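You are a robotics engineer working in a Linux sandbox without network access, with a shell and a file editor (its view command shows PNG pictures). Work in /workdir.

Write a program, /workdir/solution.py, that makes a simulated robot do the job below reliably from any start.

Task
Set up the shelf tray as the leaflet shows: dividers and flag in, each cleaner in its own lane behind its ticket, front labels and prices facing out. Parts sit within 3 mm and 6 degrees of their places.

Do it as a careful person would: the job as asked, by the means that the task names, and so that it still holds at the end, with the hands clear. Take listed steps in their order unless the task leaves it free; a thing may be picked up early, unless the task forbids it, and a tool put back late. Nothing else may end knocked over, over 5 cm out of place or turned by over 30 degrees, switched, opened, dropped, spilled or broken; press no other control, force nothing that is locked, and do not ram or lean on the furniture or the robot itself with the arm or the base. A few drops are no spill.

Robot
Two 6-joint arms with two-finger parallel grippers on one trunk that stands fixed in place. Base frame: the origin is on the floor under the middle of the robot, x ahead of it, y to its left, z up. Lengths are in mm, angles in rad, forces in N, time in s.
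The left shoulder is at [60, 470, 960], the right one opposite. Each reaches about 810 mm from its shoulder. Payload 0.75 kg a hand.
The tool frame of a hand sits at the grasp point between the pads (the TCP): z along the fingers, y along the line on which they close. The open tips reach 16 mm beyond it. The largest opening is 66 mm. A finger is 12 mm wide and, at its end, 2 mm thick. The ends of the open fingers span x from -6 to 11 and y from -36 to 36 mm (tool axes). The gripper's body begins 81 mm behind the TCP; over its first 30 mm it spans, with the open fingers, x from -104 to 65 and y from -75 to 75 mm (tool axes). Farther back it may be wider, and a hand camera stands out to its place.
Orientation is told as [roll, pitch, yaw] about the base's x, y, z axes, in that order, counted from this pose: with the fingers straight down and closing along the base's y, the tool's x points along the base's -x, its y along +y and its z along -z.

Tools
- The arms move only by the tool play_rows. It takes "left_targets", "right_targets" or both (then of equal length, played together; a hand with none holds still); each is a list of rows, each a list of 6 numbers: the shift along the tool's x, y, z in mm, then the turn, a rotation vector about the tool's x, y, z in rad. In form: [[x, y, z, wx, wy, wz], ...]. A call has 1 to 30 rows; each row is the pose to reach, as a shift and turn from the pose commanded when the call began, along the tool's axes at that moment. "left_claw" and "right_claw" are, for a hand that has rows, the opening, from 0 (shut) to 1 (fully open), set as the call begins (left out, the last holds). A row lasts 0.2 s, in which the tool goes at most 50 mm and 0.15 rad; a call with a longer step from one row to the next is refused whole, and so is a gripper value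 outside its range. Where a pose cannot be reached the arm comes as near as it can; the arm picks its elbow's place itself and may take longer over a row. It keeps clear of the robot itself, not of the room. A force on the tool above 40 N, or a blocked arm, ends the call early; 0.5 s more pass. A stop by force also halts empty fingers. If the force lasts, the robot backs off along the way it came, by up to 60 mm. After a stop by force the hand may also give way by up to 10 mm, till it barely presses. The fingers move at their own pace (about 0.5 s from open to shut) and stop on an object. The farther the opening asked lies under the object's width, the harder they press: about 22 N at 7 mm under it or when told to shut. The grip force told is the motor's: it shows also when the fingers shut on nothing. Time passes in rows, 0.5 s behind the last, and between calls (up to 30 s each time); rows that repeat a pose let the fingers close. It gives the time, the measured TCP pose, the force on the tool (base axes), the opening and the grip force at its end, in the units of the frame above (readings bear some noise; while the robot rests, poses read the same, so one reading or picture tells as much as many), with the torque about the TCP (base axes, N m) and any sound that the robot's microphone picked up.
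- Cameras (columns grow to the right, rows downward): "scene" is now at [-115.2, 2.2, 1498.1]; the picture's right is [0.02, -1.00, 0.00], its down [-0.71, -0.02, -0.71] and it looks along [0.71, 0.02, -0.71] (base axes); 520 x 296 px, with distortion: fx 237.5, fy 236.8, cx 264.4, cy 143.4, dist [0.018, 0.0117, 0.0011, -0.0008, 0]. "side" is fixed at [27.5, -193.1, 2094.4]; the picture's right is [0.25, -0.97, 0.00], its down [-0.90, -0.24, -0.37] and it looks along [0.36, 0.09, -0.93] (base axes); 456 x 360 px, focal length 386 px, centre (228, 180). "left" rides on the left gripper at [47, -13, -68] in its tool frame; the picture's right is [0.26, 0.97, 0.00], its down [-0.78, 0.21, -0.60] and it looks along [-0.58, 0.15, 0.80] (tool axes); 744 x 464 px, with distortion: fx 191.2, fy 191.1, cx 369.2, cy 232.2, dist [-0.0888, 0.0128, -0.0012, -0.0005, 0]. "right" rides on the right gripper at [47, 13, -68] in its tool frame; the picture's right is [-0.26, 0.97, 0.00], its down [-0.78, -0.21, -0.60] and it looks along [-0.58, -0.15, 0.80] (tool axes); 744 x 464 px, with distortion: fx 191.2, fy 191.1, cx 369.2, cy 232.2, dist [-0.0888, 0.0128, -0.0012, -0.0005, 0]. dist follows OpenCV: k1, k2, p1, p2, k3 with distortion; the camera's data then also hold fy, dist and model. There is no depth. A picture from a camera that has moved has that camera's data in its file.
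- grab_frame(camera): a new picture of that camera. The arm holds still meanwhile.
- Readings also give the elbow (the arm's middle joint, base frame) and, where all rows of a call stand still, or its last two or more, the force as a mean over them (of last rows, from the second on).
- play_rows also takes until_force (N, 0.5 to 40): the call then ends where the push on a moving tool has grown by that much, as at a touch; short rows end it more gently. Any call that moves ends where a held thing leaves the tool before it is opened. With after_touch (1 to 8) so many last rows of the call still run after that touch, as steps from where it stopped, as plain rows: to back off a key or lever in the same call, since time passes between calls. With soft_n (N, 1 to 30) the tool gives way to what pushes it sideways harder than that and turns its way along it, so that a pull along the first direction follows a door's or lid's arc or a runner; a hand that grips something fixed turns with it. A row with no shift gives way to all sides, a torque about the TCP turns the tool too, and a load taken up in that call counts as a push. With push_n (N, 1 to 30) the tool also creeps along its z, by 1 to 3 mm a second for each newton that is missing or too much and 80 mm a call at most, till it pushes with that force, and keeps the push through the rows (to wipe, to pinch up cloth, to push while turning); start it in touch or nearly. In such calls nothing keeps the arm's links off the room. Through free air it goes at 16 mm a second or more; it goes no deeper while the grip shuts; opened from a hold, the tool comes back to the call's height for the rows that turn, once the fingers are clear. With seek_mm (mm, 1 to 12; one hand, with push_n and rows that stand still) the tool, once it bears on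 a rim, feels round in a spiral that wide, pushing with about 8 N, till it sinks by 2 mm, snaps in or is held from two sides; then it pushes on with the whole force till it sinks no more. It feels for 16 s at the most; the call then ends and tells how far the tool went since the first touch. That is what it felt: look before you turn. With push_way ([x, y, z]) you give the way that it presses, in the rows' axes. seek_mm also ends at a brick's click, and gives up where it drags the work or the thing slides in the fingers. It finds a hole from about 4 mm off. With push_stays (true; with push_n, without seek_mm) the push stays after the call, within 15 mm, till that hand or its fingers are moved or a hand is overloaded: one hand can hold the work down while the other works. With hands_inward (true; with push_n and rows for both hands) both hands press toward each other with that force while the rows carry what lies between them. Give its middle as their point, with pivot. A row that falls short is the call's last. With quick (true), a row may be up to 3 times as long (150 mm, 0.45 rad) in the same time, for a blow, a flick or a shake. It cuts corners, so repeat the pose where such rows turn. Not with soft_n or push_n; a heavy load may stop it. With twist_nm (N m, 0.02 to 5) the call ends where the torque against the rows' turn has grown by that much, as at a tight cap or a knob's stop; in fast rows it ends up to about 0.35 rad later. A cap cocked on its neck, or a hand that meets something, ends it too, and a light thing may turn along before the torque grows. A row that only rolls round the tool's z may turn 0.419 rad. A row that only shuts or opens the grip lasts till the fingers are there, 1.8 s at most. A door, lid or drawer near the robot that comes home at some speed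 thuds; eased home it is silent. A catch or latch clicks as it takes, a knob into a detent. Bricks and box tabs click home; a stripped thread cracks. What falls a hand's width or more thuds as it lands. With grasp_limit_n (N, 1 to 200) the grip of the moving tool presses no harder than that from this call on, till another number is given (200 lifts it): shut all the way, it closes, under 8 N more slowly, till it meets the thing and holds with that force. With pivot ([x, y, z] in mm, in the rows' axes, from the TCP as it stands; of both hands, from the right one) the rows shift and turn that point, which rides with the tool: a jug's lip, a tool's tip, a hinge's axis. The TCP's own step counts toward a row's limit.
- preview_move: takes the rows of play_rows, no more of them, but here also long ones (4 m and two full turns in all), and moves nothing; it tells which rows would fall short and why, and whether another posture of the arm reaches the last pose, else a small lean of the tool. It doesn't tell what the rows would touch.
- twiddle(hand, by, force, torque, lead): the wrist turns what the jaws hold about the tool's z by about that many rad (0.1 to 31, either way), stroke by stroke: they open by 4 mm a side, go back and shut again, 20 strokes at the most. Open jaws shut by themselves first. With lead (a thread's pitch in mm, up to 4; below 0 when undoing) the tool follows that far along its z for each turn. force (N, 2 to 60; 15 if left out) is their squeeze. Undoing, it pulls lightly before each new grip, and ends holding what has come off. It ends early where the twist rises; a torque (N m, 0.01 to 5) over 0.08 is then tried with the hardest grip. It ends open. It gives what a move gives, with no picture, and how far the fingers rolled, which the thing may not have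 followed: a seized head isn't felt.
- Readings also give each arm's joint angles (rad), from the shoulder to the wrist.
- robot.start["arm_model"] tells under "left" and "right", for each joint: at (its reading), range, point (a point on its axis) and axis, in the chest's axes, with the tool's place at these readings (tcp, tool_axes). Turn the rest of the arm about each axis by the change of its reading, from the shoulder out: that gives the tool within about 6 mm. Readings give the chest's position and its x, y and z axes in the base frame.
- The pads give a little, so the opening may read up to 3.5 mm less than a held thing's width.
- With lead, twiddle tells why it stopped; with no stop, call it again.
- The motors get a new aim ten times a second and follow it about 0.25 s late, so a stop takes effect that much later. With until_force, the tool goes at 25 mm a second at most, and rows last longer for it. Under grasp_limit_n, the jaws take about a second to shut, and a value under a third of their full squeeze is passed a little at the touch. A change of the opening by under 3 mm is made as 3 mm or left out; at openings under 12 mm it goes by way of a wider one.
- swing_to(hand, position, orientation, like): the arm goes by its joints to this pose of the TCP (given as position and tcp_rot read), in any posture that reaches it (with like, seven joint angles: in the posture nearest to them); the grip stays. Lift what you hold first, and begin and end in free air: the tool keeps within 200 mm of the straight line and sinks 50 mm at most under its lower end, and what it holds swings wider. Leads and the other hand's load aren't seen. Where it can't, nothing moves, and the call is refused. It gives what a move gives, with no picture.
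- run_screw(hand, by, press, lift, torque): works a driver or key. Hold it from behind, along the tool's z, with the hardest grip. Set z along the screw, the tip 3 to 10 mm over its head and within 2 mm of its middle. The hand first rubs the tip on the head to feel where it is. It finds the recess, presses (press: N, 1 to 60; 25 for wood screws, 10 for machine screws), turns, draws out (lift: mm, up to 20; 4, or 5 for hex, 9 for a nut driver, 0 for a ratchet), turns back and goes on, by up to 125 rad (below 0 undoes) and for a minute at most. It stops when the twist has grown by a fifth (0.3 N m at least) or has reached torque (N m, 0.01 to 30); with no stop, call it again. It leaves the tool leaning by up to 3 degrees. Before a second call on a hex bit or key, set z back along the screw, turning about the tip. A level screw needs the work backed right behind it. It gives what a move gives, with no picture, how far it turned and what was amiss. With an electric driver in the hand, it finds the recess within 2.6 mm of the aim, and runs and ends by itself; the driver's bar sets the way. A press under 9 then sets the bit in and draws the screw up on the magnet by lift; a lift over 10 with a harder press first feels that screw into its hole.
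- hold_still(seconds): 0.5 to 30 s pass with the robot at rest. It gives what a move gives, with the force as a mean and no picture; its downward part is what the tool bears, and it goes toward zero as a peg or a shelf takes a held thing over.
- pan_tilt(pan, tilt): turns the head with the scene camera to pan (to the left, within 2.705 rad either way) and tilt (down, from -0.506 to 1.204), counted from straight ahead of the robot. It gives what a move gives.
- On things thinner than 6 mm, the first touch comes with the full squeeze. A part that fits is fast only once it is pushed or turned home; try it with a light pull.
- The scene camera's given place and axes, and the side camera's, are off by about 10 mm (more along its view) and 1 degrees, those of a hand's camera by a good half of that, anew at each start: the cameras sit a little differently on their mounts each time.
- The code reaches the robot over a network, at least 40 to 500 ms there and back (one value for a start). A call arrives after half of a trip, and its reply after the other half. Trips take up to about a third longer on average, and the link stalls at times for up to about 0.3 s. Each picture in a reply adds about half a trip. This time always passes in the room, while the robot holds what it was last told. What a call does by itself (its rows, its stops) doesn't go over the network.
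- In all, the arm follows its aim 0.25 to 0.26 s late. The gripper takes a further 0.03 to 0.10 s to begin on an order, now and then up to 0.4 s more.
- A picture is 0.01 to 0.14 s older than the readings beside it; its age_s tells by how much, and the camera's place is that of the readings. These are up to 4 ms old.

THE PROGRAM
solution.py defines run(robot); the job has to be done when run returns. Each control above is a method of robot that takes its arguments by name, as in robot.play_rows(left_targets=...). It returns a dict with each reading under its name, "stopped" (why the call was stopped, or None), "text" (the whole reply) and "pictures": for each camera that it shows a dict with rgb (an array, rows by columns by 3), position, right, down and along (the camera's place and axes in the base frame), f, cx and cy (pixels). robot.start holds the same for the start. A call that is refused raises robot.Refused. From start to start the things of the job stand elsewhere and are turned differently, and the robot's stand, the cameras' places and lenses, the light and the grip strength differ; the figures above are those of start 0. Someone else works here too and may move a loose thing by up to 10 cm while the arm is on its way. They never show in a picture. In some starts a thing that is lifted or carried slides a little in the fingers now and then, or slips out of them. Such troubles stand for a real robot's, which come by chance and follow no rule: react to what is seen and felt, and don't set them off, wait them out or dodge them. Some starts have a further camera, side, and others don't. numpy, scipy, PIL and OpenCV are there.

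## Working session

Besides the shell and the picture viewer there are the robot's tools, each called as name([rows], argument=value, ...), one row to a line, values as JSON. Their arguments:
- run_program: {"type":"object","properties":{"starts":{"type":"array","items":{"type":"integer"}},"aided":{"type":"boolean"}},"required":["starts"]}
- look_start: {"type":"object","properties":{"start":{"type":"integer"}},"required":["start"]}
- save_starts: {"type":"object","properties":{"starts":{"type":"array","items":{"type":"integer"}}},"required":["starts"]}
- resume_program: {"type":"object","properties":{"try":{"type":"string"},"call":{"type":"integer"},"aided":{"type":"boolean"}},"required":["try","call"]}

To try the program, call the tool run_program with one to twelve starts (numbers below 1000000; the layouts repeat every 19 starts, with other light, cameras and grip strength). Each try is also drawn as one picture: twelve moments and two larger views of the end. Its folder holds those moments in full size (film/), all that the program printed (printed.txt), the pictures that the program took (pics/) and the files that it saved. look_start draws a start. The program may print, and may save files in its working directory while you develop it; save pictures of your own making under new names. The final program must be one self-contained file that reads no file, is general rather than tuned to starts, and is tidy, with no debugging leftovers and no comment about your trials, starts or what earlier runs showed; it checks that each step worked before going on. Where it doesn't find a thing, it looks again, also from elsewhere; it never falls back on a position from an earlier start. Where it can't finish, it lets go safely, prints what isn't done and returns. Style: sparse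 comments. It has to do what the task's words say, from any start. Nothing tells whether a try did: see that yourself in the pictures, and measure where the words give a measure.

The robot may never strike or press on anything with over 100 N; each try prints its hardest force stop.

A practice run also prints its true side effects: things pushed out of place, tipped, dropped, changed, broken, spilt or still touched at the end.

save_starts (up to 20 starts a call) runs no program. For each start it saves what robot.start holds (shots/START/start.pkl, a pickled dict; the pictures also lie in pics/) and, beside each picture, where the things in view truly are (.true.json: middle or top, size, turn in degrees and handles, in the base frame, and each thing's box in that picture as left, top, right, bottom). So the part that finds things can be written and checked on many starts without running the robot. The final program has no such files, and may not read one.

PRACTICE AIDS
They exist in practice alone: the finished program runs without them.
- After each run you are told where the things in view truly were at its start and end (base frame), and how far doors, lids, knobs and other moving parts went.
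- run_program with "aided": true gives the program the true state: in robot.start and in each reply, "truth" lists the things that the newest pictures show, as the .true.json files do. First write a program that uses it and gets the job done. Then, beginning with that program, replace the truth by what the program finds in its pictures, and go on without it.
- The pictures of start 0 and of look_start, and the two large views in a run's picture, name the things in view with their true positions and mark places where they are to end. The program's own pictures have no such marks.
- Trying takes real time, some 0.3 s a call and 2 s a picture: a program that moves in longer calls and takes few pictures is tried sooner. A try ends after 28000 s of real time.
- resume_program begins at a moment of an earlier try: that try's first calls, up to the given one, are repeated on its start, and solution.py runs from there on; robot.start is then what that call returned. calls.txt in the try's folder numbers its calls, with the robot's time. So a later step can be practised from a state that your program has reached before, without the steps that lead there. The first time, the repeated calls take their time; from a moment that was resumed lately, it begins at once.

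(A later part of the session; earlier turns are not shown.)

```bash
cd /workdir; ls -la . dev src tmp runs shots | head -150; cat dev/kin0.py; cat src/a_geom.py
```

```text
.:
total 48
drwxr-xr-x  9 agent agent 4096 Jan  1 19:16 .
drwxr-xr-x 22 root  root  4096 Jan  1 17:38 ..
drwxr-xr-x  2 agent agent 4096 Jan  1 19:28 dev
drwxr-xr-x  2 agent agent 4096 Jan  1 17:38 pics
drwxr-xr-x  6 agent agent 4096 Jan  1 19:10 runs
drwxr-xr-x 21 agent agent 4096 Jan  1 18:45 shots
-rw-r--r--  1 agent agent 5752 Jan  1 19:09 solution.py
drwxr-xr-x  2 agent agent 4096 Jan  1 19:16 src
drwxr-xr-x  3 agent agent 4096 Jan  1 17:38 start0
drwxr-xr-x  2 agent agent 4096 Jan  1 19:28 tmp

dev:
total 56
drwxr-xr-x 2 agent agent 4096 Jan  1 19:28 .
drwxr-xr-x 9 agent agent 4096 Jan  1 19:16 ..
-rw-r--r-- 1 agent agent 1997 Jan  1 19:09 base0.py
-rw-r--r-- 1 agent agent 5708 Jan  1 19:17 eng0.py
-rw-r--r-- 1 agent agent 2912 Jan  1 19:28 fing1.py
-rw-r--r-- 1 agent agent 3852 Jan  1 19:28 fing2.py
-rw-r--r-- 1 agent agent 1415 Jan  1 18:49 kin0.py
-rw-r--r-- 1 agent agent 3051 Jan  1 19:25 sfm.py
-rw-r--r-- 1 agent agent  653 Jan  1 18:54 show.py
-rw-r--r-- 1 agent agent 2318 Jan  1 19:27 tray_ba.py
-rw-r--r-- 1 agent agent 2332 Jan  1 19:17 tray_ba2.py
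-rw-r--r-- 1 agent agent 2516 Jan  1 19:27 tray_ba3.py
-rw-r--r-- 1 agent agent  618 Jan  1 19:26 zoom.py

runs:
total 24
drwxr-xr-x 6 agent agent 4096 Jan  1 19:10 .
drwxr-xr-x 9 agent agent 4096 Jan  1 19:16 ..
drwxr-xr-x 3 agent agent 4096 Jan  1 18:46 002_start1
drwxr-xr-x 4 agent agent 4096 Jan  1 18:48 003_start0
drwxr-xr-x 4 agent agent 4096 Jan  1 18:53 004_start0
drwxr-xr-x 4 agent agent 4096 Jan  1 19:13 005_start5

shots:
total 84
drwxr-xr-x 21 agent agent 4096 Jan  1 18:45 .
drwxr-xr-x  9 agent agent 4096 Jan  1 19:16 ..
drwxr-xr-x  3 agent agent 4096 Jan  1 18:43 0
drwxr-xr-x  3 agent agent 4096 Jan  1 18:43 1
drwxr-xr-x  3 agent agent 4096 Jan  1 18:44 10
drwxr-xr-x  3 agent agent 4096 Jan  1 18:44 11
drwxr-xr-x  3 agent agent 4096 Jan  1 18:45 12
drwxr-xr-x  3 agent agent 4096 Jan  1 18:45 13
drwxr-xr-x  3 agent agent 4096 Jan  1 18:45 14
drwxr-xr-x  3 agent agent 4096 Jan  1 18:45 15
drwxr-xr-x  3 agent agent 4096 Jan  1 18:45 16
drwxr-xr-x  3 agent agent 4096 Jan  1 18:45 17
drwxr-xr-x  3 agent agent 4096 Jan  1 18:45 18
drwxr-xr-x  3 agent agent 4096 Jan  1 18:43 2
drwxr-xr-x  3 agent agent 4096 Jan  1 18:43 3
drwxr-xr-x  3 agent agent 4096 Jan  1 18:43 4
drwxr-xr-x  3 agent agent 4096 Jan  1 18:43 5
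drwxr-xr-x  3 agent agent 4096 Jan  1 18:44 6
drwxr-xr-x  3 agent agent 4096 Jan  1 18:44 7
drwxr-xr-x  3 agent agent 4096 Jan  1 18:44 8
drwxr-xr-x  3 agent agent 4096 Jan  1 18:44 9

src:
total 12
drwxr-xr-x 2 agent agent 4096 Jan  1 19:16 .
drwxr-xr-x 9 agent agent 4096 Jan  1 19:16 ..
-rw-r--r-- 1 agent agent 1890 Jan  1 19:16 a_geom.py

tmp:
total 15676
drwxr-xr-x 2 agent agent    4096 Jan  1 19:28 .
drwxr-xr-x 9 agent agent    4096 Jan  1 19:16 ..
-rw-r--r-- 1 agent agent 2279145 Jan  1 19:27 a.png
-rw-r--r-- 1 agent agent 3245836 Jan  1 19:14 b.png
-rw-r--r-- 1 agent agent  714223 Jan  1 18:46 c.png
-rw-r--r-- 1 agent agent 1226527 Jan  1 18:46 d.png
-rw-r--r-- 1 agent agent     571 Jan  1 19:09 dry.py
-rw-r--r-- 1 agent agent    6814 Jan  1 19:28 fing.pkl
-rw-r--r-- 1 agent agent     687 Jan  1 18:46 lay.py
-rw-r--r-- 1 agent agent 2100128 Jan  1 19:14 leaf45.npy
-rw-r--r-- 1 agent agent 2100128 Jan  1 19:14 leaf46.npy
-rw-r--r-- 1 agent agent 3048695 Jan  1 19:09 log.pkl
-rw-r--r-- 1 agent agent    1438 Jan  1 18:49 run1.py
-rw-r--r-- 1 agent agent    2340 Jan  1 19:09 run2.py
-rw-r--r-- 1 agent agent  575738 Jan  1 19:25 sfm5.pkl
-rw-r--r-- 1 agent agent    1080 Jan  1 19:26 t.py
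-rw-r--r-- 1 agent agent  694080 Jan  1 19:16 tray_init.pkl
-rw-r--r-- 1 agent agent    3977 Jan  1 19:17 tray_th.pkl
-rw-r--r-- 1 agent agent    5414 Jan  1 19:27 tray_th3.pkl
import numpy as np, pickle
from scipy.spatial.transform import Rotation as Rot
R0=np.diag([-1.,1,-1])
def rpy(r,p,y): return Rot.from_euler('xyz',[r,p,y]).as_matrix()@R0
def Rz(a): c,s=np.cos(a),np.sin(a); return np.array([[c,-s,0],[s,c,0],[0,0,1.]])
def Ry(a): c,s=np.cos(a),np.sin(a); return np.array([[c,0,s],[0,1.,0],[-s,0,c]])
def Rx(a): c,s=np.cos(a),np.sin(a); return np.array([[1.,0,0],[0,c,-s],[0,s,c]])
SH={'left':np.array([60,470,960.]),'right':np.array([60,-470,960.])}
SG={'left':-1,'right':1}
LO=np.array([-3.054,-1.815,0.035,-3.054,-1.8326,-3.054]); HI=np.array([3.054,1.2217,3.1067,3.054,2.199,3.054])
LT=199.8
def fk(side,q):
    s=SG[side]
    A=Rz(s*q[0])@Ry(q[1]); e=SH[side]+A@[59.55,0,300]
    B=A@Ry(q[2]); w=e+B@[0,0,300]
    C=B@Rz(s*q[3])@Ry(q[4])@Rz(s*q[5])
    return w+C@[0,0,LT],C,e,w
def ik(side,p,R,flip=False):
    s=SG[side]
    w=p-R[:,2]*LT-SH[side]
    yaw=np.arctan2(w[1],w[0]); r=np.hypot(w[0],w[1]); d=np.hypot(r,w[2]); a=np.hypot(59.55,300); off=np.arctan2(59.55,300)
    c=(d*d-a*a-300**2)/(2*a*300)
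    if abs(c)>1: return None
    b=np.arccos(c)
    up=np.arctan2(r,w[2])-np.arctan2(300*np.sin(b),a+300*np.cos(b))
    q1,q2=up-off,b+off
    M=(Rz(yaw)@Ry(q1+q2)).T@R
    t=np.arccos(np.clip(M[2,2],-1,1)); u=np.arctan2(M[1,2],M[0,2]); v=np.arctan2(M[2,1],-M[2,0])
    if flip: t=-t; u=u-np.pi*np.sign(u); v=v-np.pi*np.sign(v)
    return np.array([s*yaw,q1,q2,s*u,t,s*v])
import base64
import zlib

import cv2
import numpy as np
from scipy.ndimage import gaussian_filter1d, maximum_filter1d

rad = np.radians
UP = np.array([0., 0., 1.])
RNG = np.random.default_rng(1)


# ---------------------------------------------------------------- geometry

def rot(v):
    return cv2.Rodrigues(np.asarray(v, float))[0]


def rotvec(R):
    w = np.array([R[2, 1] - R[1, 2], R[0, 2] - R[2, 0], R[1, 0] - R[0, 1]]) / 2
    s, c = np.linalg.norm(w), (np.trace(R) - 1) / 2
    if s < 1e-6:
        return w if c > 0 else cv2.Rodrigues(np.ascontiguousarray(R))[0].ravel()
    return w * np.arctan2(s, c) / s


def rx(a):
    c, s = np.cos(a), np.sin(a)
    return np.array([[1, 0, 0], [0, c, -s], [0, s, c]])


def ry(a):
    c, s = np.cos(a), np.sin(a)
    return np.array([[c, 0, s], [0, 1, 0], [-s, 0, c]])


def rz(a):
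    c, s = np.cos(a), np.sin(a)
    return np.array([[c, -s, 0], [s, c, 0], [0, 0, 1]])


def frame(p=(0, 0, 0), R=None):
    T = np.eye(4)
    T[:3, 3] = p
    if R is not None:
        T[:3, :3] = R
    return T


def inv(T):
    return frame(-T[:3, :3].T @ T[:3, 3], T[:3, :3].T)


def put(T, P):
    return np.asarray(P, float) @ T[:3, :3].T + T[:3, 3]


def step(x):
    return frame(x[:3], rot(x[3:6]))


def unstep(T):
    return np.r_[T[:3, 3], rotvec(T[:3, :3])]


def unit(v):
    return v / np.maximum(np.linalg.norm(v, axis=-1, keepdims=True), 1e-12)


def wrap(a):
    return (a + np.pi) % (2 * np.pi) - np.pi


def heading(T):
    return np.arctan2(T[1, 0] - T[0, 1], T[0, 0] + T[1, 1])


def lean(T):
    return np.arccos(np.clip(T[2, 2], -1, 1))


def upright(x, y, z, yaw):
    return frame((x, y, z), rz(yaw))


def shifted(T, d):
    return frame(d) @ T


def twist_rows(T, P, g):
    """Change of g.P for a small step of frame T, told in T's own axes."""
    gl = g @ T[:3, :3]
    return np.hstack([gl, np.cross(put(inv(T), P), gl)])
```

View /workdir/start0/pics/000_scene.png

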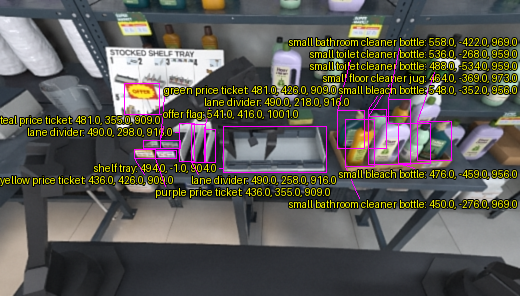

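```bash
cd /workdir; cat dev/base0.py; cat dev/eng0.py; cat dev/show.py dev/zoom.py; cat tmp/run2.py; cat tmp/dry.py
```

```text
def pose(az,tilt,roll=0):
    """tool leaning by tilt (deg) from straight down towards azimuth az; roll about its z"""
    return Rz(np.radians(az))@Ry(-np.radians(tilt))@R0@Rz(np.radians(roll))
LOG=[]
class Arm:
    def __init__(s,robot,name):
        s.r=robot; s.n=name; s.last=robot.start
        s.p,s.R=s.meas(); s.q=ik(name,s.p,s.R)
    def meas(s):
        return np.array(s.last[s.n+'_position'],float), rpy(*s.last[s.n+'_tcp_rot'])
    def go(s,p,R,claw=None,v=35,w=0.12,hold=1,lin=False,**kw):
        p=np.array(p,float); q=ik(s.n,p,R)
        if q is not None and abs(q[5])>3.0:
            q[5]=3.0*np.sign(s.q[5]); R=fk(s.n,q)[1]
        assert q is not None and (q>LO).all() and (q<HI).all(),(p,q)
        n=1
        while True:
            if lin:
                rv=Rot.from_matrix(s.R.T@R).as_rotvec()
                P=[(s.p+(p-s.p)*i/n,s.R@Rot.from_rotvec(rv*i/n).as_matrix()) for i in range(n+1)]
            else: P=[fk(s.n,s.q+(q-s.q)*i/n)[:2] for i in range(n+1)]
            if all(np.linalg.norm(a[0]-b[0])<v and Rot.from_matrix(a[1].T@b[1]).magnitude()<w for a,b in zip(P,P[1:])): break
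            n+=1
        P=P[1:]+[P[-1]]*hold
        while P:
            part,P=P[:22],P[22:]
            rows=[list(np.r_[s.R.T@(a-s.p),Rot.from_matrix(s.R.T@B).as_rotvec()]) for a,B in part]
            a={s.n+'_targets':rows}
            if claw is not None: a[s.n+'_claw']=claw
            s.last=s.r.play_rows(**a,**kw)
            s.p,s.R=part[-1]; s.q=ik(s.n,s.p,s.R)
            pm,Rm=s.meas()
            print(s.n,'cmd',s.p.round(1),'err',(pm-s.p).round(1),np.degrees(np.delete(s.last[s.n+'_joint angles'],2)-s.q).round(2),'F',s.last[s.n+'_wrist_force'],s.last['stopped'],[(k,v) for k,v in s.last.items() if 'reach' in k])
            if s.last['stopped']: break
        return s.last
    def snap(s,tag,cam=None):
        r=s.r.grab_frame(camera=cam or s.n)
        LOG.append((tag,dict(r),dict(s.last)))
        pickle.dump(LOG,open('log.pkl','wb'))
        return r
import sys; sys.path.insert(0,'/workdir/dev')
exec(open('/workdir/src/a_geom.py').read())
from show import *
import json,glob
np.set_printoptions(precision=2,suppress=True,linewidth=170)
R0=np.diag([-1.,1,-1])
def tool_of(r,side):
    a=r[side+'_tcp_rot']; return frame(r[side+'_position'],rz(a[2])@ry(a[1])@rx(a[0])@R0)
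class Shot:
    def __init__(s,pic):
        s.rgb=np.ascontiguousarray(pic['rgb']); s.h,s.w=s.rgb.shape[:2]
        s.f=np.array([pic['f'],pic.get('fy',pic['f'])]); s.c=np.array([pic['cx'],pic['cy']])-0.0
        s.k=np.array(pic.get('dist',np.zeros(5)),float)
        U,_,V=np.linalg.svd(np.array([pic['right'],pic['down'],pic['along']]).T)
        s.T=frame(pic['position'],U@V); s.told=s.T.copy()
        s.col=cv2.GaussianBlur(s.rgb.astype(np.float32),(0,0),0.6); s.grey=s.col.mean(2)
        s.mask=np.zeros((s.h,s.w),np.uint8)
    def pixel(s,P):
        C=put(inv(s.T),P); z=np.maximum(C[...,2],1e-3)
        x,y=np.clip(C[...,0]/z,-6,6),np.clip(C[...,1]/z,-6,6); r=x*x+y*y; k1,k2,p1,p2,k3=s.k
        d=1+r*(k1+r*(k2+r*k3))
        uv=np.stack([x*d+2*p1*x*y+p2*(r+2*x*x),y*d+p1*(r+2*y*y)+2*p2*x*y],-1)*s.f+s.c
        uv[C[...,2]<5]=-1e4
        return uv
    def rays(s,uv):
        K=np.array([[s.f[0],0,s.c[0]],[0,s.f[1],s.c[1]],[0,0,1]])
        n=cv2.undistortPointsIter(np.asarray(uv,float).reshape(-1,1,2),K,s.k,None,None,(3,40,1e-6)).reshape(-1,2)
        return unit(np.c_[n,np.ones(len(n))])@s.T[:3,:3].T
    def inside(s,uv,m=3):
        ok=(uv[:,0]>m)&(uv[:,0]<s.w-1-m)&(uv[:,1]>m)&(uv[:,1]<s.h-1-m)
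        i=np.where(ok[:,None],uv,0).round().astype(int)
        return ok&(s.mask[i[:,1],i[:,0]]==0)
    def normals(s,P,D):
        uv=s.pixel(P); J=np.stack([s.pixel(P+e*.01)-uv for e in np.eye(3)],-1)/.01
        t=unit(np.einsum('nij,nj->ni',J,D)); n=np.c_[-t[:,1],t[:,0]]
        return uv,n,np.einsum('ni,nij->nj',n,J)
    def profiles(s,uv,n,R,img=None,st=0.5,along=(-1.5,0,1.5)):
        img=s.grey if img is None else img
        d=np.arange(-R,R+st/2,st); t=np.c_[n[:,1],-n[:,0]]; out=0
        for a in along:
            X=(uv[:,None]+d[None,:,None]*n[:,None]+a*t[:,None]).astype(np.float32)
            out=out+cv2.remap(img,X[...,0],X[...,1],cv2.INTER_LINEAR,borderMode=cv2.BORDER_REPLICATE)
        return d,out/len(along)
def cast(o,dirs,B):
    """B: n x 6 boxes lo,hi ; returns dist, box, axis"""
    with np.errstate(divide='ignore',invalid='ignore'):
        iv=1/np.where(np.abs(dirs)<1e-9,1e-9,dirs)
    a=(B[None,:,:3]-o)*iv[:,None]; b=(B[None,:,3:6]-o)*iv[:,None]
    lo=np.minimum(a,b); t0=lo.max(2); t1=np.maximum(a,b).min(2)
    t0=np.where((t0<t1)&(t0>0),t0,np.inf); k=t0.argmin(1); i=np.arange(len(k))
    return t0[i,k],k,lo[i,k].argmax(1)
def box_samples(B,sp):
    """returns box index, weights w (n x 3: position = lo+(hi-lo)*w), axis"""
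    K,W,A=[],[],[]
    for k,b in enumerate(B):
        for ax in range(3):
            L=b[3+ax]-b[ax]
            if L<6: continue
            n=max(1,int((L-4)/sp)); s=(2+(np.arange(n)+.5)*(L-4)/n)/L
            for i in (0,1):
                for j in (0,1):
                    w=np.zeros((n,3)); w[:,ax]=s; w[:,(ax+1)%3]=i; w[:,(ax+2)%3]=j
                    K+=[k]*n; W.append(w); A+=[ax]*n
    return np.array(K),np.vstack(W),np.array(A)
def box_edges(s,B,sp,bg=0.25,creases=False):
    K,W,A=box_samples(B,sp); P=B[K,:3]+(B[K,3:6]-B[K,:3])*W; D=np.eye(3)[A]
    ok=s.inside(s.pixel(P)); K,W,P,D=K[ok],W[ok],P[ok],D[ok]
    uv,n,g=s.normals(P,D); o=s.T[:3,3]; dist=np.linalg.norm(P-o,axis=1)
    e=g/(g*g).sum(1,keepdims=True); sh=[];own=[];ax=[];ts=[]
    for sg in (-1,1):
        t,k,a=cast(o,unit(P+sg*0.4*unit(e)-o),B); sh.append(np.where(np.isfinite(t),B[k,6+a],bg)); own.append((k==K)&np.isfinite(t)); ax.append(a); ts.append(t)
    t,k,a=cast(o,unit(P-o),B[:,:6]+np.r_[.05,.05,.05,-.05,-.05,-.05])
    vis=(t>dist-0.6)&(own[0]|own[1])
    pol=np.sign(sh[1]-sh[0])*(np.abs(sh[1]-sh[0])>0.15)
    for sg,ref in ((-1,sh[0]),(1,sh[1])):
        t,k,a=cast(o,unit(P+sg*1.5*e-o),B); vis&=np.abs(np.where(np.isfinite(t),B[k,6+a],bg)-ref)<0.15
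    ok=vis&((pol!=0)|(creases&own[0]&own[1]&(ax[0]!=ax[1])))
    return K[ok],W[ok],P[ok],uv[ok],n[ok],g[ok],pol[ok]
def slope(prof,pol,st=0.5,sig=1.0):
    G=gaussian_filter1d(prof,sig,axis=1,order=1)/st
    return np.where(pol[:,None]==0,np.abs(G),G*pol[:,None])
def peaks(d,G,at=0,sig=3):
    W=G*np.exp(-0.5*((d[None]-np.reshape(at,(-1,1)))/sig)**2)
    W[:,1:-1]*=(G[:,1:-1]>=G[:,:-2])&(G[:,1:-1]>=G[:,2:])
    k=W[:,1:-1].argmax(1)+1; i=np.arange(len(k)); a,b,c=G[i,k-1],G[i,k],G[i,k+1]
    return d[k]+(d[1]-d[0])*np.clip(0.5*(a-c)/np.minimum(a-2*b+c,-1e-6),-1,1),np.where(W[i,k]>0,b,0)
def sweep(d,S,J,sd,n=1500,rounds=7):
    """most likely step x (prior sd) for scores S[i](J[i].x)"""
    mu=np.zeros(len(sd)); L=np.diag(sd); st=d[1]-d[0]; rows=np.arange(len(S))[None]*S.shape[1]; best=mu
    for r in range(rounds):
        spread=np.sqrt(((J@L)**2).sum(1).mean())
        w=max(spread/5,0.6)/st
        Sb=gaussian_filter1d(maximum_filter1d(S,int(w)*2+1,axis=1),w*.7,axis=1); Sb[:,0]=Sb[:,-1]=Sb.mean(1)
        X=mu+RNG.standard_normal((n,len(sd)))@L.T; X[0]=best
        k=np.clip(((X@J.T).astype(np.float32)-d[0])/st+.5,0,len(d)-1).astype(np.int32)
        sc=Sb.ravel()[k+rows].mean(1)-0.002*((X/sd)**2).sum(1)
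        o=np.argsort(-sc)[:n//25]; best=X[o[0]]; mu=X[o].mean(0)
        L=np.linalg.cholesky(np.cov(X[o].T)*1.3+0.03*L@L.T)
    return mu,sc[o[0]]
def draw(s,uv,col,S=2,im=None):
    if im is None: im=cv2.resize((255*(s.rgb/255.)**.7).astype(np.uint8),None,fx=S,fy=S,interpolation=cv2.INTER_CUBIC)
    for p in uv: cv2.circle(im,(int((p[0]+.5)*S*16-8),int((p[1]+.5)*S*16-8)),14,col,-1,cv2.LINE_AA,4)
    return im
import pickle,sys,numpy as np,cv2
def sheet(ims,path,cols=2,scale=1):
    h=max(i.shape[0] for i in ims); w=max(i.shape[1] for i in ims)
    rows=(len(ims)+cols-1)//cols
    W=np.zeros((rows*h,cols*w,3),np.uint8)
    for k,i in enumerate(ims): W[(k//cols)*h:(k//cols)*h+i.shape[0],(k%cols)*w:(k%cols)*w+i.shape[1]]=i
    if scale!=1: W=cv2.resize(W,None,fx=scale,fy=scale,interpolation=cv2.INTER_CUBIC if scale>1 else cv2.INTER_AREA)
    cv2.imwrite(path,W[:,:,::-1])
def load(path):
    out=[]
    for tag,r,last in pickle.load(open(path,'rb')):
        (cam,p),=r['pictures'].items()
        out.append((tag,cam,p,last,r.get('truth')))
    return out
import sys; sys.path.insert(0,'/workdir/dev')
from show import *
def zoom(rgb,x0,y0,w,h,s,top=200,tick=20):
    im=(255*np.clip(rgb[y0:y0+h,x0:x0+w]/float(top),0,1)**0.7).astype(np.uint8)
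    im=cv2.resize(im,None,fx=s,fy=s,interpolation=cv2.INTER_CUBIC)
    for x in range(-(-x0//tick)*tick,x0+w,tick):
        X=int((x-x0+.5)*s); cv2.putText(im,str(x),(X-13,12),0,.42,(255,255,0),1)
        for y in range(-(-y0//tick)*tick,y0+h,tick): cv2.circle(im,(X,int((y-y0+.5)*s)),1,(255,0,0),-1)
    for y in range(-(-y0//tick)*tick,y0+h,tick): cv2.putText(im,str(y),(1,int((y-y0+.5)*s)+4),0,.42,(255,255,0),1)
    return im
def run(robot):
    L=Arm(robot,'left'); Rr=Arm(robot,'right')
    T={t['name']:t for t in robot.start['truth']}
    def frame(name):
        t=T[name]; a=t['yaw']+90
        return lambda u,v,z: np.array([*t['centre'][:2],876])+Rz(np.radians(a))@[u,v,z], a
    tr,ta=frame('shelf tray'); ho,ha=frame('offer flag')
    for pan in (1.3,-1.3):
        robot.pan_tilt(pan=pan,tilt=0.6); L.snap('room','scene')
    robot.pan_tilt(pan=0,tilt=0.8)
    L.go([330,400,1170],pose(-15,40,0))
    L.go([250,700,1150],pose(50,60,-160))
    Rr.go([250,-700,1150],pose(-50,60,160))
    for c in (1,.66,.33,0.0):
        for A in (L,Rr):
            A.go(A.p,A.R,claw=c,hold=4); A.snap('fing')
    L.snap('scene','scene')
    L.go([330,400,1200],pose(-15,60,-160),claw=0)
    L.go([300,50,1150],pose(-70,80,-160))
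    Rr.go([330,-400,1200],pose(15,60,160),claw=1)
    Rr.go([300,-60,1130],pose(60,70,160))
    L.snap('other'); Rr.snap('other')
    Rr.go([300,-60,1130],pose(60,70,90)); L.snap('other')
    Rr.go([300,-60,1130],pose(60,70,0)); L.snap('other')
    L.go([270,20,1230],pose(-70,60,-160)); L.snap('other')
    Rr.go([300,-60,1130],pose(60,70,90)); L.snap('other')
    Rr.go([300,-60,1130],pose(60,70,160)); L.snap('other')
    L.snap('scene','scene')
    Rr.go([330,-400,1200],pose(15,60,160),claw=1)
    L.go(tr(-60,50,200),pose(-45,30,-160),claw=1)
    for u,v,z,az,ti,ro in [(-80,90,80,-35,20,-160),(-95,20,65,-40,25,-160),(-95,-60,65,-45,35,-160),(-120,0,65,-20,35,-160),(-50,0,100,-45,35,-160),(30,0,85,-40,45,-160),(60,20,85,-40,50,-160),(40,-50,85,-45,50,-160),(40,80,110,-40,40,-160),(-30,20,160,-40,45,-160),(-30,20,160,-40,30,-70),(-30,20,160,-40,30,0),(20,20,80,-20,30,0),(-80,20,80,-20,25,0),(-30,20,180,-40,30,0)]:
        L.go(tr(u,v,z),pose(az,ti,ro)); L.snap('tray')
    L.go(ho(-150,-100,200),pose(-20,20,0))
    for u,v,z,az,ti,ro in [(-120,-160,110,-15,10,0),(-110,-30,100,0,10,0),(-60,-70,110,0,20,0),(-130,-30,170,0,20,0),(-130,-30,170,0,30,-160),(-120,-30,100,0,20,-160),(-120,-160,110,-15,20,-160),(-120,-130,200,-15,30,-160),(-120,-130,200,-15,30,0)]:
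        L.go(ho(u,v,z),pose(az,ti,ro)); L.snap('holder')
    for u,v,z,az,ti,ro in [(0,-150,160,0,50,0),(40,-160,150,0,55,0),(55,-160,140,0,50,0),(55,-160,160,0,50,0)]:
        L.go(ho(u,v,z),pose(az,ti,ro)); L.snap('leaf')
    L.go(ho(-120,-130,200),pose(-15,30,0))
import sys,pickle,numpy as np
sys.path.insert(0,'.')
import solution as S
class Fake:
    start=pickle.load(open(f'shots/{sys.argv[1] if len(sys.argv)>1 else 0}/start.pkl','rb'))
    def play_rows(s,**k): return s.start
    def grab_frame(s,**k): return {}
    def __getattr__(s,n): return lambda **k: s.start
import json,glob
Fake.start['truth']=[t for f in glob.glob(f'shots/{sys.argv[1]}/pics/*.true.json') for t in json.load(open(f))['things']]
import os; os.chdir('tmp')
import io,contextlib
with contextlib.redirect_stdout(io.StringIO()): S.run(Fake())
print('ok')
```

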